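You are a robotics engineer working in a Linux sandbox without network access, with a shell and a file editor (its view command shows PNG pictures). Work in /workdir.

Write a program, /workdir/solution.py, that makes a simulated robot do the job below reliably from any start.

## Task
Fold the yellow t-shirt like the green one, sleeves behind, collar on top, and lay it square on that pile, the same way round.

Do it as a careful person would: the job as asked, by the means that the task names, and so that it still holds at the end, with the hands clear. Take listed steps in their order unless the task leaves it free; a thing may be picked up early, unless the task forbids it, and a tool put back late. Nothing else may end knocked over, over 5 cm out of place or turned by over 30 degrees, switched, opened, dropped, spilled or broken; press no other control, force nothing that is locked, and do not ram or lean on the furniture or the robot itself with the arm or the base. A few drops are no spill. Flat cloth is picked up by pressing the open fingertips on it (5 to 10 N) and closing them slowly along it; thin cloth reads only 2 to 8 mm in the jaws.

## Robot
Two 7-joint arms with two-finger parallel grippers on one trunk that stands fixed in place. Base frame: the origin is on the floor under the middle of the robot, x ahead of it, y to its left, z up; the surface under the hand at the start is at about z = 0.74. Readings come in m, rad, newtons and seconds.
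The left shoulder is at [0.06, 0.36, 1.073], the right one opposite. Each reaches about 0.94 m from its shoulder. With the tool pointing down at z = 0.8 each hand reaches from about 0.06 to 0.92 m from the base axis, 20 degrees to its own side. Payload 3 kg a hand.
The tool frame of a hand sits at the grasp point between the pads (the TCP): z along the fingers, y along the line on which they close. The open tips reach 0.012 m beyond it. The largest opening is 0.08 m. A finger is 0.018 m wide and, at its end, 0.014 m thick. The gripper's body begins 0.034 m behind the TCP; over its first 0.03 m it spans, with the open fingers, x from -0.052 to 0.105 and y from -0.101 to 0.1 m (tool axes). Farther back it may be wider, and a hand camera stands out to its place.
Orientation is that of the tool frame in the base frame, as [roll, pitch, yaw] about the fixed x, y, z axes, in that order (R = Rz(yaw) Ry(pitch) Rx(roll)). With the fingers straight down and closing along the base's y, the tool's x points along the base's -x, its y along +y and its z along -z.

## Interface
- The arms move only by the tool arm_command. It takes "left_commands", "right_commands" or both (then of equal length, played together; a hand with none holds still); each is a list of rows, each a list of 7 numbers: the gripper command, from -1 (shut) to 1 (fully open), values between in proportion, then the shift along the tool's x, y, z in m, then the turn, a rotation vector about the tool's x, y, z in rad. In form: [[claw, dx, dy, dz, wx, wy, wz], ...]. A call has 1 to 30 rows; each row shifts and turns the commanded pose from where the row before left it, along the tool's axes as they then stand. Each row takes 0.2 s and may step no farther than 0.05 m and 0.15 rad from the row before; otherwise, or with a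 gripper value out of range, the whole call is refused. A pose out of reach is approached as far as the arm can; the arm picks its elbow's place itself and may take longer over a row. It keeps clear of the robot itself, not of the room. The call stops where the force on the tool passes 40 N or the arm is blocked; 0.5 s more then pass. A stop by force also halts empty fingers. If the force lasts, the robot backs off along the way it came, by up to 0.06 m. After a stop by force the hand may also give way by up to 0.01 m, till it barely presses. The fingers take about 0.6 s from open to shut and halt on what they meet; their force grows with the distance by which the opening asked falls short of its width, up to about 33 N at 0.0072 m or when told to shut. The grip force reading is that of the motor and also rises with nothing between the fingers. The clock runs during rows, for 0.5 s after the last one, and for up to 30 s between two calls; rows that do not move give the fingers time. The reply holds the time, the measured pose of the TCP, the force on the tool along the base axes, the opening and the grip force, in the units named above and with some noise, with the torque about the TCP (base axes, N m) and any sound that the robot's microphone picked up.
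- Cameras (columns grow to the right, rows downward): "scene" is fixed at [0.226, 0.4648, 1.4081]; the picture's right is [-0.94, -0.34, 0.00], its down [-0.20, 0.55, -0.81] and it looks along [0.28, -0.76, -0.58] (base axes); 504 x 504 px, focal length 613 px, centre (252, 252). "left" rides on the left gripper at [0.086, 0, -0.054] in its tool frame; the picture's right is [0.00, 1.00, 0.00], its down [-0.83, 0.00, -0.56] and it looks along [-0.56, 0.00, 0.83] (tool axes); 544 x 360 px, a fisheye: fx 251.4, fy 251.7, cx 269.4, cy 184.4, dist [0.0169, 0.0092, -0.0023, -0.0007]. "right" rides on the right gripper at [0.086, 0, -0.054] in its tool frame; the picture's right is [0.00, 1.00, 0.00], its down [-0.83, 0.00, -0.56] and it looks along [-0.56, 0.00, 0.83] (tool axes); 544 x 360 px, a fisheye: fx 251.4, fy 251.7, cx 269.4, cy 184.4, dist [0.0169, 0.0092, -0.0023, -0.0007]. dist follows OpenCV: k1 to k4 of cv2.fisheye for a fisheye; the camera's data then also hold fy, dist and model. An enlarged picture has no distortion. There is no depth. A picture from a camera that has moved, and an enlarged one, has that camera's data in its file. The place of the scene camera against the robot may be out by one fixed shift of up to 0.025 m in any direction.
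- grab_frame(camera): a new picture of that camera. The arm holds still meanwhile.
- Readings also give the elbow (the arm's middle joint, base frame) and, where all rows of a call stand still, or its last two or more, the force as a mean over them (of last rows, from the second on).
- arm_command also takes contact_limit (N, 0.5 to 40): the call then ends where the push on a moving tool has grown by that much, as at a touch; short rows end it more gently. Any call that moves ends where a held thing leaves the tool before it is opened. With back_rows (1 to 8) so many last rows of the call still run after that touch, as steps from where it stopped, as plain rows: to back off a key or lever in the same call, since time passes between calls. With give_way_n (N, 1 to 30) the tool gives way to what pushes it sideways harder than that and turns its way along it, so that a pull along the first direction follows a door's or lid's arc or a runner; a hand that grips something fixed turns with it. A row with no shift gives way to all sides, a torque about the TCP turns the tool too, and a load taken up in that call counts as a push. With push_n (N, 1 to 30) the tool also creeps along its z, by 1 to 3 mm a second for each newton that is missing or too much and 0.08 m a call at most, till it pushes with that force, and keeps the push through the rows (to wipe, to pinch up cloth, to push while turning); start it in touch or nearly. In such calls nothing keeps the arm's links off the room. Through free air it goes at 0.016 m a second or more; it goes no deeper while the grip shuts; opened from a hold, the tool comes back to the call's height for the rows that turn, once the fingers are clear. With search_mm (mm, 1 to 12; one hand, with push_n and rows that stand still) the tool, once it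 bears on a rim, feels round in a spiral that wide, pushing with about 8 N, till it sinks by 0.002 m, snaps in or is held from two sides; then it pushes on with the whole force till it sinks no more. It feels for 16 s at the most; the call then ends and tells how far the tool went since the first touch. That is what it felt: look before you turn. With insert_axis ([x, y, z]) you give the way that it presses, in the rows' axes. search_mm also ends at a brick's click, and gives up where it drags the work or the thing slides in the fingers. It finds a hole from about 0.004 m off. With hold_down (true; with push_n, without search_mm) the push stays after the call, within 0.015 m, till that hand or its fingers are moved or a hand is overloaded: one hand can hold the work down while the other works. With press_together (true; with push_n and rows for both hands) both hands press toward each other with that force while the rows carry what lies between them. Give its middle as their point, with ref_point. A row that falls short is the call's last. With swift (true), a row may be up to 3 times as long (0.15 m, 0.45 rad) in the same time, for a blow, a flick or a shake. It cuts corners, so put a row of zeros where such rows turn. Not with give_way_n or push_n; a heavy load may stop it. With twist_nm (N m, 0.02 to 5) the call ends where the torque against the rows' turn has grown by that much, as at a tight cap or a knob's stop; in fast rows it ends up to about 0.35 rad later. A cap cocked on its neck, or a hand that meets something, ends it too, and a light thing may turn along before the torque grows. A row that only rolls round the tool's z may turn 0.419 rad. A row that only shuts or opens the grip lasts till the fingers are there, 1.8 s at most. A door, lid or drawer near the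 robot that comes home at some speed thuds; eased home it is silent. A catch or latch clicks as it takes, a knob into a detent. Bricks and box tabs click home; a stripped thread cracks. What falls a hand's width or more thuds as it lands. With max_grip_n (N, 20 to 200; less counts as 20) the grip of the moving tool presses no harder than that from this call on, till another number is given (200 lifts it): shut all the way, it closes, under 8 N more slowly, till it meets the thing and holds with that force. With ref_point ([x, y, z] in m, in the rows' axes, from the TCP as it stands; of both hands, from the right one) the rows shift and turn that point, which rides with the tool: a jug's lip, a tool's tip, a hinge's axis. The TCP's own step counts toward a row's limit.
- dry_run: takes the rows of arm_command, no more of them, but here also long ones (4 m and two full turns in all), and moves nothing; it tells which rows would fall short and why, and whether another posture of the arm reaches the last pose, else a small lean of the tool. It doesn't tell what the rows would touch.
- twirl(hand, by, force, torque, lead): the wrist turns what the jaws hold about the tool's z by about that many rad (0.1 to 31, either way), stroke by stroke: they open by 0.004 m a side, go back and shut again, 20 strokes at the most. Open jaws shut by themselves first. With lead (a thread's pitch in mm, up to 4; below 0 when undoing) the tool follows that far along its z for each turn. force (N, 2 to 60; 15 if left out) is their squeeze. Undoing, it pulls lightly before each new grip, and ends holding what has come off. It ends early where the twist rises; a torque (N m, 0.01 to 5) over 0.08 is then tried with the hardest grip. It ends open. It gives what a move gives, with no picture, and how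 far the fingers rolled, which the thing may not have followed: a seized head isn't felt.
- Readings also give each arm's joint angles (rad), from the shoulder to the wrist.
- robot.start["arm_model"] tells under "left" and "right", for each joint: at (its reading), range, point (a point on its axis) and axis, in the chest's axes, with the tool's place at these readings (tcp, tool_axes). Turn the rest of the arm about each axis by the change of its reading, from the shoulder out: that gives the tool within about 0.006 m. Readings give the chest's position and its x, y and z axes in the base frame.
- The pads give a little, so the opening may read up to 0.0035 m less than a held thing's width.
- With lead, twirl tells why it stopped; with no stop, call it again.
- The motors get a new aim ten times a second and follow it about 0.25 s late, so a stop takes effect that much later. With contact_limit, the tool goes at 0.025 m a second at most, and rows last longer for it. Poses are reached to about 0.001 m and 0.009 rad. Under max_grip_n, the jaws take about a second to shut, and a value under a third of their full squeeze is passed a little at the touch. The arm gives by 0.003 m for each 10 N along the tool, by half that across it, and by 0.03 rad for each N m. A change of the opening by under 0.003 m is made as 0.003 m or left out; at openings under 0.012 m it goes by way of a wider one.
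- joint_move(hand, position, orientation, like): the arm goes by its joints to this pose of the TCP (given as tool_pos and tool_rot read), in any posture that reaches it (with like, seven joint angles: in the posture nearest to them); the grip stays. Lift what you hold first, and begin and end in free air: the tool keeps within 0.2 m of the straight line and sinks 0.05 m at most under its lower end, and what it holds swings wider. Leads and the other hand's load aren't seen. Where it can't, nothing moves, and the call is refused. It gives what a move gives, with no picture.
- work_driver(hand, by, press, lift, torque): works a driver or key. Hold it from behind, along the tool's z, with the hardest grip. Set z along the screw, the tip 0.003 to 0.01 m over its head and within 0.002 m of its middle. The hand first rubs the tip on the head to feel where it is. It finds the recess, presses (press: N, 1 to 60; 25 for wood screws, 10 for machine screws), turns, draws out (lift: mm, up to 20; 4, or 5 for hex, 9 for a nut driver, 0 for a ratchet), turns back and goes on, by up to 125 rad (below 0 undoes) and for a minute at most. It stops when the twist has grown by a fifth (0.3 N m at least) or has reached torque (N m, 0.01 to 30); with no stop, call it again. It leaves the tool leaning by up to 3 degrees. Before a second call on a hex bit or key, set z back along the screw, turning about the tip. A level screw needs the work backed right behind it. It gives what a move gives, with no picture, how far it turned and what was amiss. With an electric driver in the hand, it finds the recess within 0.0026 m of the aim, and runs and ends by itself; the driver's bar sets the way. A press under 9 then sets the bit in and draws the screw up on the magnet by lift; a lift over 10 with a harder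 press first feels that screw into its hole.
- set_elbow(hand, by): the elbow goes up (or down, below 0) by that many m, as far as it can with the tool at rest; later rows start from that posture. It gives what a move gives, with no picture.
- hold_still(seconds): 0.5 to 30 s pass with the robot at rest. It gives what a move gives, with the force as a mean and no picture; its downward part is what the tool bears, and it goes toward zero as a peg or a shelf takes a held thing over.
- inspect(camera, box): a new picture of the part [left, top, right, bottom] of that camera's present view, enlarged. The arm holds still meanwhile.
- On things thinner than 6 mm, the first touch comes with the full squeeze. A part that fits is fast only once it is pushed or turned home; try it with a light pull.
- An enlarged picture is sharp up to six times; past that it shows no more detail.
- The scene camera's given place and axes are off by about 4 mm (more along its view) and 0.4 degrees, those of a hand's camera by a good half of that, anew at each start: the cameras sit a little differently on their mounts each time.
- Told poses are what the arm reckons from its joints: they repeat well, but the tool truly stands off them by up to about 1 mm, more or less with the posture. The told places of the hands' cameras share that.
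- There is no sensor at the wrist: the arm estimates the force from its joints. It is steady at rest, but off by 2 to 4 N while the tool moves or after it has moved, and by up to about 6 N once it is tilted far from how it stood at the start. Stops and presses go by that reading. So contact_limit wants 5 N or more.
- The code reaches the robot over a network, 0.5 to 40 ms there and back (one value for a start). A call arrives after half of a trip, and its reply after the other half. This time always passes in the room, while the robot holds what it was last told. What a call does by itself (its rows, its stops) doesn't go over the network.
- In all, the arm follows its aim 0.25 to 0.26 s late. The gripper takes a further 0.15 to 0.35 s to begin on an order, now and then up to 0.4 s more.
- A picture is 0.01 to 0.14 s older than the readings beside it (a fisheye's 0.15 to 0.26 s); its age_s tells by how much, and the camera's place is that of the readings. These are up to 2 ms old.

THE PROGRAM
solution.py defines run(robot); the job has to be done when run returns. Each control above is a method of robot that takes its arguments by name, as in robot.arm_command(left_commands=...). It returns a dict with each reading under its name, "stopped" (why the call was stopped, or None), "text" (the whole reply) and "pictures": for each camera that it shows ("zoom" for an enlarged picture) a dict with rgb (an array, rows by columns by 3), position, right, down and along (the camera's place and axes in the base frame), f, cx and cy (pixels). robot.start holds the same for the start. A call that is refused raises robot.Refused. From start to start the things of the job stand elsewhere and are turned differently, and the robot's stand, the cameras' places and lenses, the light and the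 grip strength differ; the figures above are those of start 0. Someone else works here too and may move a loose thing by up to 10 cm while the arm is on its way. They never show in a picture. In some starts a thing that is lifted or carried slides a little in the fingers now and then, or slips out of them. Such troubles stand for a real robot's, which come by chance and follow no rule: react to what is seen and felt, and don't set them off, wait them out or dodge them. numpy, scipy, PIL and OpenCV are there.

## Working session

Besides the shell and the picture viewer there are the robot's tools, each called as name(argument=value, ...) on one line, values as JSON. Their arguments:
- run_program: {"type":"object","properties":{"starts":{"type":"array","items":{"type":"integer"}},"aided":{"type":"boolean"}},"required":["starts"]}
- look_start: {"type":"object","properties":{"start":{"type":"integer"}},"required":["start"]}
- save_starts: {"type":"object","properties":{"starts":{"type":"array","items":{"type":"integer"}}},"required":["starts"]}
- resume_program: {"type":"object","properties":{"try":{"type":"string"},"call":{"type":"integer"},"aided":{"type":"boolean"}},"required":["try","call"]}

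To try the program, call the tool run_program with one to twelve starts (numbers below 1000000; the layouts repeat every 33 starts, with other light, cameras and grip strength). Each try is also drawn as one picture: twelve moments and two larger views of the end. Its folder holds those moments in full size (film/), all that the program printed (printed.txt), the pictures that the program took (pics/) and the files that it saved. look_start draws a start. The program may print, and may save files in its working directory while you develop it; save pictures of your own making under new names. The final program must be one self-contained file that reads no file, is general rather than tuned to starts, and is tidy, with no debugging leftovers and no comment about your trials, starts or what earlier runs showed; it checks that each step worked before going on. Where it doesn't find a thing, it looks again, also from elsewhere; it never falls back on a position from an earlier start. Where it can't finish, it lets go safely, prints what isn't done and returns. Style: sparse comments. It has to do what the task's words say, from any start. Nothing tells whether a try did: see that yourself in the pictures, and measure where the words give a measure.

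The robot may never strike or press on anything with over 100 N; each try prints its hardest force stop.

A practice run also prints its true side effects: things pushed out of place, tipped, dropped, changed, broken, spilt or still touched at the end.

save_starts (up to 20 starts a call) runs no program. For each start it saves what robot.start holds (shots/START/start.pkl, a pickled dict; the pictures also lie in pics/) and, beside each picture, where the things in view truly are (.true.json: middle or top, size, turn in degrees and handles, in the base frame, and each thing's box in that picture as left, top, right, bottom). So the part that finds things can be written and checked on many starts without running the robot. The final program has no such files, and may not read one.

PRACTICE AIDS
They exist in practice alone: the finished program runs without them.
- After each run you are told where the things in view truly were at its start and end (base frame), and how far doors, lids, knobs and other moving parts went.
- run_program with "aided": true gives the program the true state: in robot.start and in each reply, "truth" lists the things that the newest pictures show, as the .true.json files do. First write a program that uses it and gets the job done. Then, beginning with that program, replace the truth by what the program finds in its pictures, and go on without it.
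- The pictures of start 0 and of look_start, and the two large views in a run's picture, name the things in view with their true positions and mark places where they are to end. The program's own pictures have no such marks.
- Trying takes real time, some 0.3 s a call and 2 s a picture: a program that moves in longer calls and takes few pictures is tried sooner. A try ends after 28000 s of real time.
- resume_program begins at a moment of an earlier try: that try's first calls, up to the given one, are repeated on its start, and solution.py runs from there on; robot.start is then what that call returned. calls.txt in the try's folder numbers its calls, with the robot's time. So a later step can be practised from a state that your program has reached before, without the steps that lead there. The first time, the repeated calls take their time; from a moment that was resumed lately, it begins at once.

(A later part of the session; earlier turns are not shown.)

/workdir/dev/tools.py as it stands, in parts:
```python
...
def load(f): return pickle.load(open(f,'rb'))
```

```bash
cd /workdir; cat dev/vis.py; cat dev/e4.py
```

```text
# Half outline of the open shirt: distance from the neck toward the hem, and from the middle line.
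HALF = np.array([[0.016, 0], [0.012, 0.03], [0, 0.055], [0.035, 0.135], [0.115, 0.25], [0.195, 0.193],
                 [0.18, 0.158], [0.43, 0.158], [0.43, 0]])
CUFF, HEM = HALF[4], HALF[7]
LENGTH = HEM[0]
PATTERN = np.vstack([HALF, HALF[-2:0:-1] * [1, -1]])


class Frame:
    def __init__(self, origin, angle):
        self.origin, self.angle = np.asarray(origin, float), angle
        self.axis = np.array([np.cos(angle), np.sin(angle)])
        self.axes = np.array([self.axis, perp(self.axis)])

    def out(self, q):
        return self.origin + np.asarray(q, float) @ self.axes

    def into(self, p):
        return (np.asarray(p, float) - self.origin) @ self.axes.T


def sample(image, p):
    uv = to_px(p)
    return ndimage.map_coordinates(image, [uv[..., 1], uv[..., 0]], order=1, mode="nearest")


def depth_map(m):
    """Distance from the outline, positive inside."""
    inside, outside = (cv2.distanceTransform(k.astype(np.uint8), cv2.DIST_L2, 5) for k in (m, ~m))
    return RES * np.where(m, inside - 0.5, 0.5 - outside)


def filled(polygon):
    return cv2.fillPoly(np.zeros(GRID.shape[:2], np.uint8), [np.round(16 * to_px(polygon)).astype(np.int32)], 1, shift=4) > 0


def rim(polygon, step=0.008):
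    """Points along a polygon and their outward normals."""
    pts, normals = [], []
    sign = -np.sign(cv2.contourArea(polygon.astype(np.float32), True))
    for a, b in zip(polygon, np.roll(polygon, -1, 0)):
        n = max(1, int(round(norm(b - a) / step)))
        pts += [a + (b - a) * (k + 0.5) / n for k in range(n)]
        normals += [sign * perp(unit(b - a))] * n
    return np.array(pts), np.array(normals)


def fit_pattern(m, pattern=PATTERN):
    """The pose of the pattern that shares most outline with the mask and leaves little cloth outside."""
    depth = depth_map(m)
    pts, normals = rim(pattern)
    cloth = GRID[::5, ::5][m[::5, ::5]]
    shape = depth_map(filled(pattern + [0.4, 0]))

    def score(origins, angle, band):
        axes = Frame([0, 0], angle).axes
        soft = [np.clip(sample(depth, origins[:, None] + (pts + s * band * normals) @ axes) / band, -1, 1) for s in (-1, 1)]
        stray = np.clip(-sample(shape, (cloth - origins[:, None]) @ axes.T + [0.4, 0]) / 0.02, 0, 1)
        return (np.clip((soft[0] - soft[1]) / 2, 0, 1) ** 2).mean(1) - 1.5 * stray.mean(1)

    C = outline(m)
    N = np.roll(C, -4, 0) - np.roll(C, 4, 0)
    N = np.sign(cv2.contourArea(C.astype(np.float32), True)) * np.c_[N[:, 1], -N[:, 0]] / (norm(N)[:, None] + 1e-9)
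    C, N = C[::3], N[::3]
    guesses = []
    for angle in np.radians(np.arange(0, 360, 5)):
        axes = Frame([0, 0], angle).axes
        i, j = np.nonzero(N @ (normals @ axes).T > 0.94)
        votes = np.histogram2d(*(C[i] - (pts @ axes)[j]).T, bins=[np.arange(-0.3, 1.6, 0.01), np.arange(-1.1, 1.2, 0.01)])[0]
        votes = cv2.GaussianBlur(votes, (0, 0), 0.8)
        peaks = np.argwhere((votes == cv2.dilate(votes, np.ones((3, 3)))) & (votes > 0.4 * votes.max()))
        origins = peaks[np.argsort(-votes[tuple(peaks.T)])[:8]] * 0.01 + [-0.295, -1.095]
        s = score(origins, angle, 0.012)
        guesses.append((s.max(), *origins[s.argmax()], angle))
    fits = [minimize(lambda v: -score(v[None, :2], v[2], 0.008)[0], g[1:], method="Nelder-Mead",
                     options=dict(initial_simplex=np.array(g[1:]) + np.vstack([np.zeros(3), np.diag([0.008, 0.008, 0.04])]), xatol=1e-3, fatol=2e-3))
            for g in sorted(guesses)[-8:]]
    best = min(fits, key=lambda f: f.fun)
    return Frame(best.x[:2], best.x[2]), -best.fun


def patch(pic, frame, s, t, z=TABLE + 0.004):
    """The picture resampled over a rectangle of the frame, a millimetre to the pixel."""
    q = np.stack(np.meshgrid(np.arange(*s, 0.001), np.arange(*t, 0.001), indexing="ij"), -1)
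    uv = project(pic, np.dstack([frame.out(q), np.full(q.shape[:2], z)])).clip(-9, 9999).astype(np.float32)
    return cv2.remap(pic["rgb"], uv[..., 0], uv[..., 1], cv2.INTER_CUBIC)


def neckline(pic, frame, z=TABLE + 0.004):
    """How plainly the stitches of the deep front neckline show."""
    lum = np.log(patch(pic, frame, (-0.03, 0.11), (-0.09, 0.09), z)[..., :2].mean(-1).astype(np.float32) + 4)
    dark = cv2.GaussianBlur(lum, (0, 0), 3.5) - cv2.GaussianBlur(lum, (0, 0), 1.0)
    a = np.linspace(-1.0, 1.0, 41)
    best = []
    for deep in np.arange(50, 73):
        for wide in (54, 60, 66):
            for shift in range(-9, 10, 3):
                for skew in (-6, -3, 0, 3, 6):
                    line = dark[np.round(30 + deep - 50 * (1 - np.cos(a)) + skew * np.sin(a)).astype(int), np.round(90 + shift + 0.9 * wide * np.sin(a)).astype(int)]
                    best.append(np.percentile(line, 30))
    return max(best)

def natural(h):
    return down(-SIDE[h] * np.pi / 2)


def tip_spot(P, tip, h, inset=0.018):
    u = unit(tip - P[norm(P - tip) < 0.045].mean(0))
    p = tip - inset * u
    return p, pinch_pose(h, np.r_[p, TABLE + 0.016], perp(u))


def yellow_truth(g):
    return [t for t in g.now["truth"] if "yellow" in t["name"]][0]


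def release(g, hands, rise=0.08):
    g.route({h: (None, None, claw_of(0.03)) for h in hands})
    g.route({h: (g.pos(h) + rise * UP,) for h in hands})


def string_out(g, S, spot, length):
    X = S["X"]
    g.route({"left": ([*spot[0], 0.88], spot[1], claw_of(0.05))}, speed=0.45, spin=2)
    pinch(g, {"left": spot[:2]}, top=spot[2])
    if g.width("left") < 0.001:
        raise Trouble("missed")
    y0 = S["low"] + 0.06
    y1 = min(y0 + 0.55, S["high"] - 0.06 if X + 0.11 > S["clear"] else 0.5)
    p = g.pos("left")
    g.route({"left": (p + 0.12 * UP,), "right": ([0.33, -0.30, 1.15], down(0.6))}, {"left": ([X, y0 + 0.1, TABLE + length + 0.05], natural("left")), "speed": 0.35},
            {"left": ([X, y0, TABLE + length + 0.02],)}, {"left": ([X, y1 - 0.04, 0.80],), "speed": 0.3},
            {"left": ([X, y1, 0.775],), "right": ([X - 0.03, y1 - 0.42, 1.13], natural("right")), "speed": 0.4}, spin=2)
    g.log("laid")
    m = look(g, ["right"], "laid")
    P = GRID[m]
    hand = g.pos("left")[:2]
    d = norm(P - hand) * (P[:, 1] < hand[1])
    note("length", d.max())
    return P, P[np.argmax(d)], d.max()


def spread(g, S, gap, length, yc, way, end):
    def both(x, z):
        return {h: ([x, yc + SIDE[h] * gap / 2, z], natural(h)) for h in HANDS}
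    x0 = end - way * (length + 0.03)
    top = TABLE + length + 0.05
    mid = (g.pos("left") + g.pos("right")) / 2
    g.route({h: (g.pos(h) + 0.1 * UP,) for h in HANDS}, both(mid[0], top), both(mid[0], top - 0.06) | {"speed": 0.4}, both(mid[0], top) | {"speed": 0.4}, both(x0, top), speed=0.3)
    g.log("hung")
    g.route(both(x0, top - 0.05), both(end - way * 0.04, 0.79), both(end, 0.765))
    g.log("spread")
    release(g, HANDS)
    xc = end - way * length / 2
    g.route({h: ([min(xc, 0.6), yc + SIDE[h] * 0.17, 1.17], natural(h), 1.0) for h in HANDS}, speed=0.45)
    g.log("free")
    return look(g, HANDS, "flat")


def body(g):
    g.route({"left": ([0.38, 0.12, 1.25], down()), "right": ([0.38, -0.28, 1.2], down())}, speed=0.45)
    pics = [g.shot(h, "site") for h in HANDS]
    S = survey_site(pics)
    S["X"] = max(S["edge"] + 0.16, 0.48)
    note(S)
    P = GRID[cloth_mask(pics, 0.76)]
    c = P.mean(0)
    g.route({"left": ([c[0] - 0.03, c[1] + 0.1, 1.08], natural("left")), "right": ([0.33, -0.30, 1.15], down(0.6))}, speed=0.45, spin=2)
    P = GRID[cloth_mask([g.shot("left", "heap")], 0.76)]
    c = P.mean(0)
    var = int(round(g.robot.start["left_tool_pos"][0] * 1e4)) % 2
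    d = [[1, -0.1], [0.2, 1]][var]
    note("var", var)
    spot = tip_spot(P, P[np.argmax(P @ d)], "left", 0.022) + (0.757,)
    for k in range(4):
        P, tip, length = string_out(g, S, spot, 0.42 if k == 0 else 0.49)
        if length > 0.43:
            break
        spot = tip_spot(P, tip, "left") + (0.748,)
        release(g, ["left"])
        g.route({"left": (g.pos("left") + 0.04 * UP,), "right": ([0.33, -0.30, 1.15], down(0.6))}, speed=0.45, spin=2)
    else:
        raise Trouble("never long")
    spot = tip_spot(P, tip, "right")
    g.route({"right": ([*spot[0], 0.88], spot[1], claw_of(0.05))}, speed=0.45, spin=2)
    pinch(g, {"right": spot})
    gap = norm(g.pos("left") - g.pos("right"))
    note("gap", gap)
    yc = (S["low"] + S["high"]) / 2
    m = spread(g, S, gap + 0.005, 0.30, yc, 1, min(max(S["edge"] + 0.38, 0.72), 0.8))
    C = outline(m)
    neck = np.array(yellow_truth(g)["neck"][:2])
    i = np.argmin(norm(C - neck))
    spots = []
    for s in (1, -1):
        j = i
        while norm(C[j % len(C)] - neck) < 0.12:
            j += s
        t = unit(C[(j + 8) % len(C)] - C[(j - 8) % len(C)])
        n = perp(t)
        u, v = to_px(C[j % len(C)] + 0.01 * n).round().astype(int)
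        n = n if m[v, u] else -n
        spots.append((C[j % len(C)] + 0.01 * n, n))
    spots.sort(key=lambda s: -s[0][1])
    across = perp(unit(spots[0][0] - spots[1][0]))
    note("shoulders", spots)
    spots = {h: (p, pinch_pose(h, np.r_[p, 0.756], across)) for h, (p, n) in zip(HANDS, spots)}
    g.route({h: ([*s[0], 0.88], s[1], claw_of(0.045)) for h, s in spots.items()}, speed=0.45, spin=2)
    pinch(g, spots, 0.045)
    way = 1 if S["edge"] < 0.34 and var else -1
    note("way", way)
    spread(g, S, 0.235, 0.40, yc, way, 0.76 if way > 0 else max(S["edge"] + 0.06, 0.38))


def run(robot):
    g = Rig(robot)
    try:
        body(g)
        print("done")
    except Trouble as e:
        print("trouble", e)
```

```bash
cd /workdir; cat dev/e6.py; cat dev/e7.py
```

```text
BITE = 0.04
FOLD = 0.092


def natural(h):
    return down(-SIDE[h] * np.pi / 2)


def reaches(h, p, R):
    p = np.asarray(p, float)
    return span(h, p, lean(h, p, R)) < STRETCH + 0.003


def release(g, hands, rise=0.08, shift=(0, 0)):
    g.route({h: (None, None, claw_of(0.025)) for h in hands} | {"rows": 2})
    g.route({h: (g.pos(h) + [*shift, 0.02],) for h in hands}, {h: (g.pos(h) + [*shift, rise],) for h in hands})


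def view(g, x, y, tag):
    g.route({h: ([min(x, 0.6), y + SIDE[h] * 0.17, 1.17], natural(h), 1.0) for h in HANDS}, speed=0.45, spin=2)
    pics = [g.shot(h, tag) for h in HANDS]
    P = outline(cloth_mask(pics))
    near = []
    for h, pic in zip(HANDS, pics):
        uv = project(pic, np.c_[P, np.full(len(P), TABLE)]).clip(0, [544, 360])
        near.append(g.zoom(h, np.clip([*(uv.min(0) - 14), *(uv.max(0) + 14)], 0, [544, 360, 544, 360]), tag))
    g.log(tag)
    return cloth_mask(near), near


def corner(Q, q, direction, radius):
    near = Q[norm(Q - q) < radius]
    return near[np.argmax(near @ direction)] if len(near) > 20 else None


def side_spots(m, F, side):
    Q = F.into(GRID[m]) * [1, side]
    cuff, hem = corner(Q, CUFF, [-0.1, 1], 0.06), corner(Q, HEM, [1, 1], 0.08)
    if cuff is None or hem is None:
        return None
    return np.array([cuff + [0.004, -0.016], hem + [-0.018, -0.006]]) * [1, side]


def take(g, F, spots, across=None):
    """Pinches two spots of the pattern; tells which hand has which."""
    across = perp(F.axis) if across is None else across
    P = F.out(spots)
    order = np.argsort(-P[:, 1])
    poses = {h: (P[i], pinch_pose(h, np.r_[P[i], 0.756], across)) for h, i in zip(HANDS, order)}
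    if any(R is None for _, R in poses.values()):
        raise Trouble("cannot reach")
    g.route({h: ([*p, 0.88], R, claw_of(BITE)) for h, (p, R) in poses.items()}, speed=0.45, spin=2)
    pinch(g, poses, BITE, top=TABLE + 0.006)
    if min(g.width(h) for h in HANDS) < 0.001:
        raise Trouble("missed")
    return {h: np.array([spots[i][0], abs(spots[i][1]) - BITE / 2]) for h, i in zip(HANDS, order)}


def lay(g, held, crease, yc):
    """Hangs the shirt from one side and draws it toward the robot; the near fold line ends at x = crease."""
    way = np.sign(held["left"][0] - held["right"][0])
    y = {h: yc + way * (held[h][0] - LENGTH / 2) + SIDE[h] * 0.002 for h in HANDS}
    t = {h: held[h][1] for h in HANDS}

    def pose(touch, slip=0.0, clear=0.0):
        return {h: ([crease + FOLD - min(touch, t[h]) + slip, y[h], TABLE + 0.025 + clear + max(t[h] - touch, 0)], natural(h)) for h in HANDS}
    first, slip = -CUFF[1], 0.03
    while not all(reaches(h, *v) for h, v in pose(first, slip, 0.02).items()):
        slip -= 0.01
    note("slip", slip)
    mid = (g.pos("left") + g.pos("right")) / 2
    g.route({h: (g.pos(h) + 0.12 * UP,) for h in HANDS}, pose(first, mid[0] - crease - FOLD + first, 0.02), pose(first, slip, 0.02), speed=0.3)
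    g.log("hung")
    [g.shot(h, "hung") for h in HANDS]
    g.route(pose(first, slip), pose(first + 0.06, slip - 0.02), pose(min(t.values()), 0.025), pose(max(t.values()), 0.025), pose(1), speed=0.24)
    g.log("laid")
    [g.shot(h, "laid") for h in HANDS]


def fold_over(g, radius, toward, tilt=0.35, end=0.006):
    """Carries what the hands hold over a fold line that lies radius[h] from each."""
    start = {h: g.pos(h) for h in radius}
    R = {h: g.aim[h] for h in radius}
    d = np.r_[toward, 0]
    legs = []
    for a in np.radians([30, 60, 90, 120, 150, 180]):
        legs.append({h: (np.r_[(start[h] + d * r * (1 - np.cos(a)))[:2], TABLE + 0.026 + 0.85 * r * np.sin(a) + end * a / np.pi],
                         turn(np.cross(UP, d), tilt * a / np.pi) @ R[h]) for h, r in radius.items()})
    g.route(*legs, speed=0.15)
    g.log("folded")
    release(g, list(radius), shift=0.015 * np.asarray(toward))


def clipped(lo, hi):
    return np.c_[PATTERN[:, 0], PATTERN[:, 1].clip(lo, hi)]


def flatten(g, S):
    yc = (S["low"] + S["high"]) / 2
    crease = max(0.45, S["edge"] + 0.025)
    for k in range(4):
        m, pics = view(g, crease + 0.1, yc, "flat")
        F, score = fit_pattern(m)
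        front = max(neckline(p, F) for p in pics) > 0.025
        cover = (m & filled(F.out(PATTERN))).sum() / filled(F.out(PATTERN)).sum()
        near = -np.sign(perp(F.axis)[0])
        spots = {s: side_spots(m, F, s * near) for s in (1, -1)}
        spots = {s: q for s, q in spots.items() if q is not None and F.out(q)[:, 0].min() > S["edge"] + 0.015}
        note("fit", score, "cover", cover, "front", front, spots)
        if score < 0.22 or not spots:
            raise Trouble("no fit")
        side = (-1 if front else 1) if len(spots) == 2 else list(spots)[0]
        back_up = front == (side < 0)
        held = take(g, F, spots[side])
        if back_up and cover > 0.9:
            lay(g, held, crease, yc)
            fold_over(g, {h: held[h][1] - FOLD for h in HANDS}, np.array([1.0, 0]))
            return
        lay(g, held, max(crease, S["edge"] + 0.185) if back_up else crease, yc)
        release(g, HANDS)
    raise Trouble("not flat")


def second_side(g, S):
    yc = (S["low"] + S["high"]) / 2
    m, pics = view(g, 0.58, yc, "one")
    F, score = fit_pattern(m, clipped(-FOLD, 1))
    G, other = fit_pattern(m, clipped(-1, FOLD))
    F, side = (F, 1) if score > other else (G, -1)
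    note("one", score, other)
    held = take(g, F, side_spots(m, F, side))
    fold_over(g, {h: held[h][1] - FOLD + 0.01 for h in HANDS}, -side * perp(F.axis))


def halve(g, S, two):
    yc = (S["low"] + S["high"]) / 2
    m, pics = view(g, 0.55, yc, "strip")
    F, score = fit_pattern(m, clipped(-FOLD, FOLD))
    Q = F.into(GRID[m])
    hem = Q[np.abs(Q[:, 1]) < 0.03, 0].max()
    t = Q[Q[:, 0] > hem - 0.04, 1]
    mid = (t.min() + t.max()) / 2
    note("strip", score, F.origin, F.angle, hem, t.min(), t.max())
    if two:
        P = F.out([[hem - 0.008, mid + k * 0.072] for k in (1, -1)])
        P = P[np.argsort(P[:, 0])]
        yaw = (F.angle % np.pi) - np.pi / 2
        poses = {"right": (P[0], down(yaw)), "left": (P[1], down(yaw - np.pi))}
    else:
        p = F.out([hem - 0.008, mid])
        h = "left" if p[1] > yc else "right"
        poses = {h: (p, down((F.angle % np.pi) - np.pi / 2))}
        o = HANDS[h == "left"]
        g.route({o: ([0.35, SIDE[o] * 0.34, 1.2],)}, speed=0.45)
    if two:
        g.route({h: ([p[0] + SIDE[h] * 0.06, p[1], 1.0], R, claw_of(BITE)) for h, (p, R) in poses.items()}, speed=0.45, spin=2)
    g.route({h: ([*p, 0.88], R, claw_of(BITE)) for h, (p, R) in poses.items()}, speed=0.45, spin=2)
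    pinch(g, poses, BITE, top=TABLE + 0.008)
    fold_over(g, {h: (hem - 0.028 - 0.056) / 2 for h in poses}, -F.axis, end=0.02)
    if two:
        g.route({h: (g.pos(h) + [SIDE[h] * 0.06, 0, 0.1],) for h in HANDS}, speed=0.45)
    return F


def find_pile(g, S):
    c = S["pile"]
    g.route({"right": ([c[0] - 0.1, max(c[1], S["wall"] + 0.2), 1.1], down())}, speed=0.45, spin=2)
    g.log("pile")
    pic = g.shot("right", "pile")
    uv = project(pic, np.array([[c[0] + a, c[1] + b, 0.78] for a in (-0.17, 0.17) for b in (-0.17, 0.17)]))
    pic = g.zoom("right", np.clip([*uv.min(0), *uv.max(0)], 0, [544, 360, 544, 360]), "pile")
    gr, bl, lum = chroma(top_view(pic, 0.778))
    m = biggest(opened((gr > 0.2) & (bl < 0.25), 5))
    (x, y), size, a = cv2.minAreaRect(GRID[m].astype(np.float32) * 1000)
    a = np.radians(a + 90 * (size[1] > size[0]))
    a = (a + np.pi / 2) % np.pi - np.pi / 2
    note("pile", x, y, size, np.degrees(a))
    return Frame([x / 1000, y / 1000], a)


def stack(g, S, F):
    yc = (S["low"] + S["high"]) / 2
    m, pics = view(g, 0.55, yc, "packet")
    Q = F.into(GRID[m])
    mid = (np.percentile(Q[:, 1], 2) + np.percentile(Q[:, 1], 98)) / 2
    edge = Q[np.abs(Q[:, 1] - mid) < 0.03, 0].max()
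    note("packet", Q.min(0), Q.max(0), edge, mid)
    g.route({"left": ([0.35, 0.42, 1.2],)}, speed=0.45)
    pile = find_pile(g, S)
    p = F.out([edge - 0.008, mid])
    R = down((F.angle % np.pi) - np.pi / 2)
    g.route({"right": ([*p, 0.88], R, claw_of(0.05))}, speed=0.45, spin=2)
    pinch(g, {"right": (p, R)}, 0.05, top=TABLE + 0.012)
    swing = (pile.angle - F.angle + np.pi) % (2 * np.pi) - np.pi
    R = turn(UP, swing) @ R
    top, size = 0.782, 0.229
    g.route({"right": ([*(p - 0.1 * F.axis), 0.9],)}, {"right": ([*(p - 0.18 * F.axis), top + size + 0.04],)}, speed=0.2)
    g.log("lifted")
    g.route({"left": ([0.5, 0.42, 1.0], down(-np.pi / 2, 0.6))})
    g.shot("left", "lifted")
    g.shot("right", "lifted")
    g.route({"right": ([*pile.out([size / 2 + 0.01, 0]), top + size + 0.04], R)}, speed=0.25)
    g.log("over")
    g.shot("left", "over")
    g.shot("right", "over")
    g.route({"right": ([*pile.out([size / 2 + 0.01, 0]), top + size + 0.02],)}, {"right": ([*pile.out([size / 2 - 0.05, 0]), top + size - 0.01],)},
            {"right": ([*pile.out([-size / 2 + 0.03, 0]), top + 0.05],)}, {"right": ([*pile.out([-size / 2, 0]), top + 0.03],)}, speed=0.15)
    g.log("placed")
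    release(g, ["right"])
    find_pile(g, S)


def body(g):
    clock = g.now["clock"]
    two = g.now["pictures"]["zoom"]["position"][1] > 0.1 if "zoom" in g.now.get("pictures", {}) else False
    if clock < 110:
        held = {"left": np.array([0.40, 0.1255]), "right": np.array([0.1186, 0.2152])}
        lay(g, held, 0.45, 0.0275)
        release(g, HANDS)
        view(g, 0.55, 0.03, "flat")
        return
    S = {'edge': 0.336, 'wall': -0.538, 'low': -0.279, 'high': 0.456, 'clear': 0.616, 'pile': [0.519, -0.384]}
    F = halve(g, S, two)
    stack(g, S, F)


def run(robot):
    g = Rig(robot)
    try:
        body(g)
        print("done")
    except Trouble as e:
        print("trouble", e)


BITE = 0.04
FOLD = 0.092


def natural(h):
    return down(-SIDE[h] * np.pi / 2)


def reaches(h, p, R):
    p = np.asarray(p, float)
    return span(h, p, lean(h, p, R)) < STRETCH + 0.003


def release(g, hands, rise=0.08, shift=(0, 0)):
    g.route({h: (None, None, claw_of(0.025)) for h in hands} | {"rows": 2})
    g.route({h: (g.pos(h) + [*shift, 0.02],) for h in hands}, {h: (g.pos(h) + [*shift, rise],) for h in hands})


def view(g, x, y, tag):
    g.route({h: ([min(x, 0.6), y + SIDE[h] * 0.17, 1.17], natural(h), 1.0) for h in HANDS}, speed=0.45, spin=2)
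    pics = [g.shot(h, tag) for h in HANDS]
    P = outline(cloth_mask(pics))
    near = []
    for h, pic in zip(HANDS, pics):
        uv = project(pic, np.c_[P, np.full(len(P), TABLE)]).clip(0, [544, 360])
        near.append(g.zoom(h, np.clip([*(uv.min(0) - 14), *(uv.max(0) + 14)], 0, [544, 360, 544, 360]), tag))
    g.log(tag)
    return cloth_mask(near), near


def corner(Q, q, direction, radius):
    near = Q[norm(Q - q) < radius]
    return near[np.argmax(near @ direction)] if len(near) > 20 else None


def side_spots(m, F, side):
    Q = F.into(GRID[m]) * [1, side]
    cuff, hem = corner(Q, CUFF, [-0.1, 1], 0.06), corner(Q, HEM, [1, 1], 0.08)
    if cuff is None or hem is None:
        return None
    return np.array([cuff + [0.004, -0.016], hem + [-0.018, -0.006]]) * [1, side]


def take(g, F, spots, across=None):
    """Pinches two spots of the pattern; tells which hand has which."""
    across = perp(F.axis) if across is None else across
    P = F.out(spots)
    order = np.argsort(-P[:, 1])
    poses = {h: (P[i], pinch_pose(h, np.r_[P[i], 0.756], across)) for h, i in zip(HANDS, order)}
    if any(R is None for _, R in poses.values()):
        raise Trouble("cannot reach")
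    g.route({h: ([*p, 0.88], R, claw_of(BITE)) for h, (p, R) in poses.items()}, speed=0.45, spin=2)
    pinch(g, poses, BITE, top=TABLE + 0.006)
    if min(g.width(h) for h in HANDS) < 0.001:
        raise Trouble("missed")
    return {h: np.array([spots[i][0], abs(spots[i][1]) - BITE / 2]) for h, i in zip(HANDS, order)}


def lay(g, held, crease, yc):
    """Hangs the shirt from one side and draws it toward the robot; the near fold line ends at x = crease."""
    way = np.sign(held["left"][0] - held["right"][0])
    y = {h: yc + way * (held[h][0] - LENGTH / 2) + SIDE[h] * 0.002 for h in HANDS}
    t = {h: held[h][1] for h in HANDS}

    def pose(touch, slip=0.0, clear=0.0):
        return {h: ([crease + FOLD - min(touch, t[h]) + slip, y[h], TABLE + 0.025 + clear + max(t[h] - touch, 0)], natural(h)) for h in HANDS}
    first, slip = -CUFF[1], 0.03
    while not all(reaches(h, *v) for h, v in pose(first, slip, 0.02).items()):
        slip -= 0.01
    note("slip", slip)
    mid = (g.pos("left") + g.pos("right")) / 2
    g.route({h: (g.pos(h) + 0.12 * UP,) for h in HANDS}, pose(first, mid[0] - crease - FOLD + first, 0.02), pose(first, slip, 0.02), speed=0.3)
    g.log("hung")
    g.route(pose(first, slip), pose(first + 0.06, slip - 0.02), pose(min(t.values()), 0.025), pose(max(t.values()), 0.025), pose(1), speed=0.24)
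    g.log("laid")


def fold_over(g, radius, toward, tilt=0.35, end=0.006):
    """Carries what the hands hold over a fold line that lies radius[h] from each."""
    start = {h: g.pos(h) for h in radius}
    R = {h: g.aim[h] for h in radius}
    d = np.r_[toward, 0]
    legs = []
    for a in np.radians([30, 60, 90, 120, 150, 180]):
        legs.append({h: (np.r_[(start[h] + d * r * (1 - np.cos(a)))[:2], TABLE + 0.026 + 0.85 * r * np.sin(a) + end * a / np.pi],
                         turn(np.cross(UP, d), tilt * a / np.pi) @ R[h]) for h, r in radius.items()})
    g.route(*legs, speed=0.15)
    g.log("folded")
    release(g, list(radius), shift=0.015 * np.asarray(toward))


def clipped(lo, hi):
    return np.c_[PATTERN[:, 0], PATTERN[:, 1].clip(lo, hi)]


def flatten(g, S):
    yc = (S["low"] + S["high"]) / 2
    crease = max(0.45, S["edge"] + 0.025)
    for k in range(4):
        m, pics = view(g, crease + 0.1, yc, "flat")
        F, score = fit_pattern(m)
        front = max(neckline(p, F) for p in pics) > 0.025
        cover = (m & filled(F.out(PATTERN))).sum() / filled(F.out(PATTERN)).sum()
        near = -np.sign(perp(F.axis)[0])
        spots = {s: side_spots(m, F, s * near) for s in (1, -1)}
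        spots = {s: q for s, q in spots.items() if q is not None and F.out(q)[:, 0].min() > S["edge"] + 0.015}
        note("fit", score, "cover", cover, "front", front, spots)
        if score < 0.22 or not spots:
            raise Trouble("no fit")
        side = (-1 if front else 1) if len(spots) == 2 else list(spots)[0]
        back_up = front == (side < 0)
        held = take(g, F, spots[side])
        if back_up and cover > 0.9:
            lay(g, held, crease, yc)
            fold_over(g, {h: held[h][1] - FOLD for h in HANDS}, np.array([1.0, 0]))
            return
        lay(g, held, max(crease, S["edge"] + 0.185) if back_up else crease, yc)
        release(g, HANDS)
    raise Trouble("not flat")


def second_side(g, S):
    yc = (S["low"] + S["high"]) / 2
    m, pics = view(g, 0.58, yc, "one")
    F, score = fit_pattern(m, clipped(-FOLD, 1))
    G, other = fit_pattern(m, clipped(-1, FOLD))
    F, side = (F, 1) if score > other else (G, -1)
    note("one", score, other)
    held = take(g, F, side_spots(m, F, side))
    fold_over(g, {h: held[h][1] - FOLD + 0.01 for h in HANDS}, -side * perp(F.axis))


def dry(g, legs):
    path, _ = g.plan(legs, 1.0, 5.0)
    return g.robot.dry_run(**g.rows(path))["text"], len(path) - 1


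def pair_legs(F, s, mid, gap, near, far, roll, end):
    P = F.out([[s, mid + k * gap / 2] for k in (1, -1)])
    P = P[np.argsort(P[:, 0])]
    yaw = (F.angle % np.pi) - np.pi / 2
    a, b = ("right", "left") if F.axis[1] < 0 else ("left", "right")
    poses = {a: (P[0], down(yaw, near)), b: (P[1], down(yaw - SIDE[b] * np.pi, far))}
    out = unit(P[1] - P[0])
    legs = [{h: ([*(p + (0.06 if h == b else -0.06) * out), 1.0], R, claw_of(BITE)) for h, (p, R) in poses.items()},
            {h: ([*p, 0.88],) for h, (p, R) in poses.items()}, {h: ([*p, 0.756],) for h, (p, R) in poses.items()}]
    r = (s - 0.02 - end) / 2
    for k in np.radians([30, 60, 90, 120, 150, 180]):
        legs.append({h: ([*(p - F.axis * r * (1 - np.cos(k))), TABLE + 0.026 + 0.85 * r * np.sin(k) + 0.02 * k / np.pi],
                         turn([*out, 0], -SIDE[h] * roll * k / np.pi) @ R) for h, (p, R) in poses.items()})
    return poses, legs


def body(g):
    S = {'edge': 0.336, 'wall': -0.538, 'low': -0.279, 'high': 0.456, 'clear': 0.616, 'pile': [0.519, -0.384]}
    F = Frame([0.5671987, 0.29793444], 4.664577164964909)
    for gap in (0.145, 0.165):
        for near, far in ((0, 0), (-0.2, 0), (0, -0.2), (-0.2, -0.2), (-0.28, -0.28)):
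            for roll in (0, 0.35):
                poses, legs = pair_legs(F, 0.424, 0, gap, near, far, roll, 0.056)
                t, n = dry(g, legs)
                note(gap, near, far, roll, n, [l[:130] for l in t.split("\n")])


def run(robot):
    g = Rig(robot)
    try:
        body(g)
        print("done")
    except Trouble as e:
        print("trouble", e)
```

```bash
cd /workdir; sed -n 150,254p dev/e8.py; cat dev/e9.py; cat dev/zv.py dev/pv.py dev/mont.py dev/tools.py dev/fake.py
```

```text
    for k in np.radians([30, 60, 90, 120, 150, 180]):
        legs.append({h: ([*(p - F.axis * r * (1 - np.cos(k))), TABLE + 0.026 + 0.85 * r * np.sin(k) + 0.02 * k / np.pi],
                         turn([*out, 0], -SIDE[h] * roll * k / np.pi) @ R) for h, (p, R) in poses.items()})
    return poses, legs


def find_pile(g, S):
    c = S["pile"]
    g.route({"right": ([c[0] - 0.1, max(c[1], S["wall"] + 0.2), 1.1], down())}, speed=0.45, spin=2)
    g.log("pile")
    pic = g.shot("right", "pile")
    uv = project(pic, np.array([[c[0] + a, c[1] + b, 0.78] for a in (-0.17, 0.17) for b in (-0.17, 0.17)]))
    pic = g.zoom("right", np.clip([*uv.min(0), *uv.max(0)], 0, [544, 360, 544, 360]), "pile")
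    gr, bl, lum = chroma(top_view(pic, 0.778))
    m = biggest(opened((gr > 0.2) & (bl < 0.25), 5))
    (x, y), size, a = cv2.minAreaRect(GRID[m].astype(np.float32) * 1000)
    a = np.radians(a + 90 * (size[1] > size[0]))
    a = (a + np.pi / 2) % np.pi - np.pi / 2
    note("pile", x, y, size, np.degrees(a))
    return Frame([x / 1000, y / 1000], a)


def peek(g, tag, p):
    pic = g.robot.start["pictures"].get("scene") or getattr(g, "scene", None) or g.shot("scene", tag)
    g.scene = pic
    u, v = project(pic, p)
    g.zoom("scene", np.clip([u - 100, v - 100, u + 100, v + 100], 0, 504), tag)


def halve(g, F):
    poses, legs = pair_legs(F, 0.424, 0, 0.156, -0.2, -0.2, 0.15, 0.056)
    g.route(*legs[:2], speed=0.45, spin=2)
    pinch(g, poses, BITE, top=TABLE + 0.005)
    g.route(*legs[3:], speed=0.18)
    g.log("halved")
    release(g, HANDS, shift=-0.015 * F.axis)
    g.route({h: (g.pos(h) + [0.06 * np.sign(g.pos(h)[0] - g.pos(HANDS[h == "left"])[0]), 0.06 * SIDE[h], 0.1],) for h in HANDS}, speed=0.45)


def stack(g, S, F, how):
    yc = (S["low"] + S["high"]) / 2
    m, pics = view(g, 0.55, yc, "packet")
    Q = F.into(GRID[m])
    lo, hi = np.percentile(Q[:, 1], [1, 99])
    mid = (lo + hi) / 2
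    edge = Q[np.abs(Q[:, 1] - mid) < 0.03, 0].max()
    note("packet", Q.min(0), Q.max(0), edge, mid)
    g.route({"left": ([0.3, 0.5, 1.2],)}, speed=0.45)
    pile = find_pile(g, S)
    top = 0.782
    if how == "corner":
        d = unit([0.115, -0.095])
        q = Q[np.argmax(Q @ d)] - 0.01 * d
        size = 0.28
        goal = pile.out([-0.115, -0.095]) + 0.02 * unit([0.115, 0.095]) @ pile.axes
        trail = unit([0.115, 0.095]) @ pile.axes
        d = d @ F.axes
        R = down(heading(d) + np.pi / 2 + (np.pi if heading(d) < 0 else 0))
    else:
        d, q, size = F.axis, np.array([edge - 0.008, mid]), 0.229
        goal, trail = pile.out([-0.115, 0]), pile.axis
        R = down((F.angle % np.pi) - np.pi / 2)
    p = F.out(q)
    g.route({"right": ([*p, 1.0], down(0.8))}, {"right": ([*p, 0.88], R, claw_of(0.05))}, speed=0.45, spin=2)
    pinch(g, {"right": (p, R)}, 0.05, top=TABLE + 0.01)
    swing = (heading(trail) - heading(d) + np.pi) % (2 * np.pi) - np.pi
    if how == "corner" and swing > 0:
        swing -= 2 * np.pi
    g.route({"right": ([*(p - 0.07 * d), 0.9],)}, {"right": ([*(p - 0.15 * d), top + size + 0.04],)}, speed=0.2)
    g.log("lifted")
    peek(g, "lifted", g.pos("right") - 0.1 * UP)
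    start = goal + (size + 0.02) * trail
    g.route({"right": ([*(g.pos("right")[:2] + start) / 2, top + size + 0.04], turn(UP, swing / 2) @ R)}, {"right": ([*start, top + size + 0.04], turn(UP, swing) @ R)}, speed=0.2, spin=1.0)
    g.log("over")
    peek(g, "over", g.pos("right") - 0.1 * UP)
    R = turn(UP, swing) @ R
    if how == "corner":
        R = turn([1, 0, 0], -0.5) @ down(-1.25)
    g.route({"right": ([*start, top + size + 0.02],)}, {"right": ([*(start - 0.06 * trail), top + size - 0.01],)},
            {"right": ([*(goal + 0.14 * trail), top + 0.15],)}, speed=0.15)
    peek(g, "mid", g.pos("right") - 0.05 * UP)
    g.route({"right": ([*(goal + 0.03 * trail), top + 0.05], R)}, {"right": ([*goal, top + 0.035],)}, speed=0.15)
    g.log("placed")
    release(g, ["right"])
    find_pile(g, S)
    peek(g, "end", [*pile.origin, 0.8])


def body(g):
    S = {'edge': 0.336, 'wall': -0.538, 'low': -0.279, 'high': 0.456, 'clear': 0.616, 'pile': [0.519, -0.384]}
    F = Frame([0.5671987, 0.29793444], 4.664577164964909)
    if g.now["clock"] < 165:
        halve(g, F)
        stack(g, S, F, "corner")
    else:
        stack(g, S, F, "middle")


def run(robot):
    g = Rig(robot)
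    try:
        body(g)
        print("done")
    except Trouble as e:
        print("trouble", e)


def piles(g, tag):
    g.route({"right": ([0.42, -0.3, 1.1], down(-1.0))}, speed=0.45, spin=2)
    r = g.robot.grab_frame(camera="right")
    T = {t["name"].split()[1]: (t["centre"], t["yaw"], t["tilt"]) for t in r["truth"] if "folded" in t["name"]}
    note("   ", tag, T)
    return T


def said(r):
    return [l for l in r["text"].split("\n") if not l.startswith(("left_", "right_", "chest", "clock")) and "joints allow" not in l]


def body(g):
    g.route({"left": ([0.38, 0.3, 1.25], down()), "right": ([0.38, -0.28, 1.2], down())}, speed=0.45, spin=2)
    c = np.array([t for t in g.robot.start["truth"] if "green" in t["name"]][0]["centre"])
    R = down(np.radians([t for t in g.robot.start["truth"] if "green" in t["name"]][0]["yaw"]))
    for force, way, mode in ((4, 1, 0), (10, -1, 0), (6, 1, 1), (6, -1, 2)):
        g.route({"right": ([*c[:2], 0.9], R, 1.0)}, {"right": ([*c[:2], 0.795],), "rows": 3}, spin=2)
        r = g.call("arm_command", right_commands=[[1, 0, 0, 0, 0, 0, 0]] * 10, push_n=force)
        g.log("pressed")
        for k in range(3):
            d = g.rot("right").T @ ([0, 0.005 * way, 0] if mode < 2 else [0.005, 0, 0])
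            r = g.call("arm_command", right_commands=[[1, *map(float, d), 0, 0, 0]] * 3, **({"push_n": force} if mode == 1 else {}))
            g.log("step")
            note(said(r), r["right_joint angles"])
        g.route({"right": (g.pos("right") + 0.1 * UP,)})
        r = g.robot.grab_frame(camera="right")
        T = {t["name"].split()[1]: (t["centre"], t["yaw"], t["tilt"]) for t in r["truth"] if "folded" in t["name"]}
        note("   ", force, mode, T)
        c = np.array(T["green"][0])


def run(robot):
    g = Rig(robot)
    try:
        body(g)
        print("done")
    except Trouble as e:
        print("trouble", e)
"""ortho montage of the zoom pictures of runs: zv.py cols width run [run...]"""
from dev.tools import *
import sys
cols,w=int(sys.argv[1]),int(sys.argv[2])
ims=[];lab=[]
for r in sys.argv[3:]:
    pat='*_rz' 
    if ':' in r: r,pat=r.split(':')
    for f in sorted(glob.glob(f'runs/{r}/v{pat}.pkl')):
        p=load(f); im=ortho(p,0.25,0.9,-0.27,0.43,0.7/w,z=0.745)
        ims.append(im[...,::-1].copy()); lab.append(f.split('/')[1].split('start')[1]+' '+f.split('/')[-1][1:-4])
cv2.imwrite('dev/m1.png',mont(ims,cols,w,lab))
"""raw montage of pictures: pv.py cols width glob..."""
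from dev.tools import *
import sys
cols,w=int(sys.argv[1]),int(sys.argv[2])
ims=[];lab=[]
for g in sys.argv[3:]:
  for f in sorted(glob.glob('runs/'+g+'.pkl')):
    im=load(f)['rgb']; n=max(im.shape); c=np.zeros((n,n,3),np.uint8); c[:im.shape[0],:im.shape[1]]=im
    ims.append(cv2.resize(c[...,::-1],(w,w),interpolation=cv2.INTER_AREA)); lab.append(f[5:-4])
cv2.imwrite('dev/m1.png',mont(ims,cols,w,lab))
import cv2,sys,numpy as np
def mont(ims,cols,w=None,labels=None):
    if w is None: w=ims[0].shape[1]
    h=int(ims[0].shape[0]*w/ims[0].shape[1])
    out=[]
    for i,im in enumerate(ims):
        im=cv2.resize(im,(w,h),interpolation=cv2.INTER_AREA)
        if labels: cv2.putText(im,str(labels[i]),(4,16),0,0.5,(0,0,255),2)
        out.append(im)
    while len(out)%cols: out.append(np.zeros_like(out[0]))
    return np.vstack([np.hstack(out[i:i+cols]) for i in range(0,len(out),cols)])
if __name__=='__main__':
    o,cols,w=sys.argv[1],int(sys.argv[2]),int(sys.argv[3])
    fs=sys.argv[4:]
    cv2.imwrite(o,mont([cv2.imread(f) for f in fs],cols,w,[f[-24:] for f in fs]))
import sys; sys.path.insert(0,'/workdir/dev')
from base import *
from mont import mont
import glob
def ortho(pic,x0=0.1,x1=1.2,y0=-0.7,y1=0.8,res=0.002,z=0.74):
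    X,Y=np.meshgrid(np.arange(x1,x0,-res),np.arange(y1,y0,-res),indexing='ij')
    uv=project(pic,np.stack([X,Y,np.full_like(X,z)],-1)).astype(np.float32)
    return cv2.remap(pic['rgb'],uv[...,0].clip(-9,9999),uv[...,1].clip(-9,9999),cv2.INTER_LINEAR)
def grid(im,x1=1.2,y1=0.8,res=0.002):
    im=im.copy()
    for x in np.arange(0,1.3,0.1):
        r=int(round((x1-x)/res)); cv2.line(im,(0,r),(im.shape[1],r),(255,255,255) if abs(x-0.5)>0.01 else (255,0,0),1)
    for y in np.arange(-0.8,0.9,0.1):
        c=int(round((y1-y)/res)); cv2.line(im,(c,0),(c,im.shape[0]),(255,255,255) if abs(y)>0.01 else (255,0,0),1)
    return im
def save(f,im): cv2.imwrite(f,im[...,::-1])
def load(f): return pickle.load(open(f,'rb'))
"""Kinematic stand-in for the robot: catches plain coding errors before a real run."""
import sys,pickle,numpy as np,runpy,os,glob
from scipy.spatial.transform import Rotation as Rot
class Fake:
    class Refused(Exception): pass
    def __init__(s,start,pics=None):
        s.start=pickle.load(open(f'/workdir/shots/{start}/start.pkl','rb'))
        import json
        s.start['truth']=json.load(open(f'/workdir/shots/{start}/pics/000_scene.true.json'))['things']
        s.start['clock']=float(os.environ.get('CLOCK',0)); s.st=dict(s.start); s.pics=pics; s.k=0
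    def arm_command(s,swift=False,**kw):
        st=dict(s.st)
        for h in ('left','right'):
            rows=kw.get(h+'_commands')
            if not rows: continue
            assert 1<=len(rows)<=30
            p=np.array(st[h+'_tool_pos']);R=Rot.from_euler('xyz',st[h+'_tool_rot']).as_matrix()
            for r in rows:
                k=3 if swift else 1
                assert abs(r[0])<=1 and np.linalg.norm(r[1:4])<=0.05*k and np.linalg.norm(r[4:])<=0.15*k,r
                p=p+R@r[1:4];R=R@Rot.from_rotvec(r[4:]).as_matrix()
            st[h+'_tool_pos']=p.tolist();st[h+'_tool_rot']=Rot.from_matrix(R).as_euler('xyz').tolist();st[h+'_width']=max(0.004,(r[0]+1)*0.04)
        st['clock']+=0.5+0.2*max(len(kw.get(h+'_commands',[])) for h in ('left','right'))
        s.st=st; return st
    def dry_run(s,**kw): return {'text':'ok'}
    def _pic(s,name):
        p=pickle.load(open(s.pics[min(s.k,len(s.pics)-1)],'rb')); s.k+=1
        return dict(s.st,pictures={name:p})
    def grab_frame(s,camera): return s._pic(camera)
    def inspect(s,camera,box): return s._pic('zoom')
    def hold_still(s,seconds): return s.st
if __name__=='__main__':
    os.makedirs('/tmp/f',exist_ok=True); os.chdir('/tmp/f'); os.system('rm -f /tmp/f/*')
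    runpy.run_path('/workdir/solution.py')['run'](Fake(int(sys.argv[1]),['/workdir/'+f for f in sys.argv[2:]]))
    os.system('grep -v truth log.txt | cut -c1-150')
```

View /workdir/start0/pics/000_scene.png

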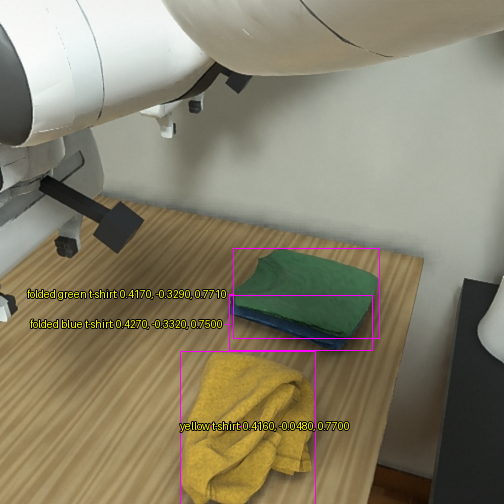

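```bash
cd /workdir; ls runs; ls runs/013_start25 runs/013_start25/film 2>/dev/null | head -80; python3 -c "
import pickle,json
d=pickle.load(open('shots/25/start.pkl','rb'))
print(d.keys()); print(json.dumps(d['arm_model'],default=lambda o:o.tolist())[:3500])
"; cat shots/25/pics/*scene*.true.json | head -120
```

```text
003_start4
004_start25
004_start4
004_start6
004_start9
005_start11
005_start16
005_start25
005_start28
005_start4
005_start5
005_start6
005_start9
006_start10
006_start11
006_start13
006_start16
006_start2
006_start25
006_start28
006_start3
006_start4
006_start5
006_start6
006_start9
007_start2
008_start25
009_start25
010_start25
011_start2
012_start25
013_start25
014_start25
014_start8
015_start25
015_start8
016_start12
016_start21
runs/013_start25:
calls.txt
film
film.png
log.txt
pics
printed.txt
solution.py
v001_packet_l.pkl
v002_packet_r.pkl
v003_packet_lz.pkl
v004_packet_rz.pkl
v005_pile_r.pkl
v006_pile_rz.pkl
v007_lifted_s.pkl
v008_lifted_sz.pkl
v009_over_sz.pkl
v010_mid_sz.pkl
v011_pile_r.pkl
v012_pile_rz.pkl
v013_end_sz.pkl

runs/013_start25/film:
00_158s.png
01_170s.png
02_170s.png
03_181s.png
04_181s.png
05_192s.png
06_192s.png
07_194s.png
08_194s.png
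09_206s.png
10_206s.png
11_210s.png
dict_keys(['stopped', 'text', 'clock', 'left_tool_pos', 'left_tool_rot', 'left_force', 'left_wrist_torque', 'left_width', 'left_grasp_force', 'left_joint angles', 'left_elbow', 'right_tool_pos', 'right_tool_rot', 'right_force', 'right_wrist_torque', 'right_width', 'right_grasp_force', 'right_joint angles', 'right_elbow', 'chest position', 'chest axes', 'pictures', 'arm_model'])
{"left": {"at": [0.13317, 0.12689, 0.08884, 2.05059, -0.01344, 0.96429, 0.22881], "range": [[-2.86234, 2.86234], [-1.72788, 1.72788], [-2.86234, 2.86234], [0.10472, 3.03687], [-2.86234, 2.86234], [-0.57596, 3.12414], [-3.64774, 2.07694]], "point": [[0.06, 0.36, 0.0], [0.06, 0.36, 0.0], [0.0996, 0.3547, 0.3135], [0.1794, 0.3366, 0.3031], [0.5328, 0.2554, 0.1521], [0.5328, 0.2554, 0.1521], [0.6186, 0.2354, 0.0452]], "axis": [[0.0, 0.0, -1.0], [0.1328, 0.9911, 0.0], [-0.1254, 0.0168, -0.992], [0.2194, 0.9756, -0.0112], [-0.8005, 0.1866, 0.5696], [0.2269, 0.9739, -0.0002], [-0.0004, 0.0003, 1.0]], "slides": [false, false, false, false, false, false, false], "tcp": [0.6186, 0.2354, -0.0548], "tool_axes": [[-1.0, 0.0001, -0.0004], [0.0001, 1.0, -0.0003], [0.0004, -0.0003, -1.0]]}, "right": {"at": [-0.04869, -0.1686, 0.00157, 2.26718, 0.00052, 1.04301, -0.0473], "range": [[-2.86234, 2.86234], [-1.72788, 1.72788], [-2.86234, 2.86234], [0.10472, 3.03687], [-2.86234, 2.86234], [-0.57596, 3.12414], [-3.64774, 2.07694]], "point": [[0.06, -0.36, 0.0], [0.06, -0.36, 0.0], [0.007, -0.3574, 0.3115], [0.0883, -0.3612, 0.3254], [0.4612, -0.3789, 0.2032], [0.4612, -0.3789, 0.2032], [0.549, -0.383, 0.0962]], "axis": [[0.0, 0.0, 1.0], [0.0487, 0.9988, 0.0], [-0.1676, 0.0082, 0.9858], [0.0471, 0.9989, -0.0003], [0.8629, -0.0408, -0.5036], [0.0473, 0.9989, 0.0001], [-0.0001, 0.0002, -1.0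]], "slides": [false, false, false, false, false, false, false], "tcp": [0.549, -0.383, -0.0038], "tool_axes": [[-1.0, 0.0001, 0.0001], [0.0001, 1.0, 0.0002], [-0.0001, 0.0002, -1.0]]}}
{"time_s": 0.0, "things": [{"name": "yellow t-shirt", "centre": [0.604, -0.041, 0.77], "corners": [[0.496, -0.055, 0.742], [0.58, -0.137, 0.775], [0.701, -0.062, 0.789], [0.581, 0.086, 0.758]], "top_z": 0.818, "own_corners": [[0.567, -0.044, 0.741], [0.553, 0.013, 0.742], [0.55, -0.029, 0.763], [0.635, -0.027, 0.741]], "lies_open": 0.21, "neck": [0.609, 0.031, 0.743], "box": [217, 320, 330, 411]}, {"name": "folded green t-shirt", "centre": [0.519, -0.384, 0.771], "size": [0.189, 0.229, 0.021], "yaw": -96.0, "tilt": 0, "foot_top_z": [0.761, 0.782], "box": [43, 275, 153, 374]}, {"name": "folded blue t-shirt", "centre": [0.529, -0.387, 0.75], "size": [0.189, 0.229, 0.021], "yaw": -99.0, "tilt": 0, "foot_top_z": [0.738, 0.762], "box": [48, 290, 158, 383]}, {"name": "scrap tray", "centre": [0.768, 0.525, 0.751], "size": [0.11, 0.085, 0.022], "yaw": -90.0, "tilt": 0, "foot_top_z": [0.74, 0.762]}]}
```

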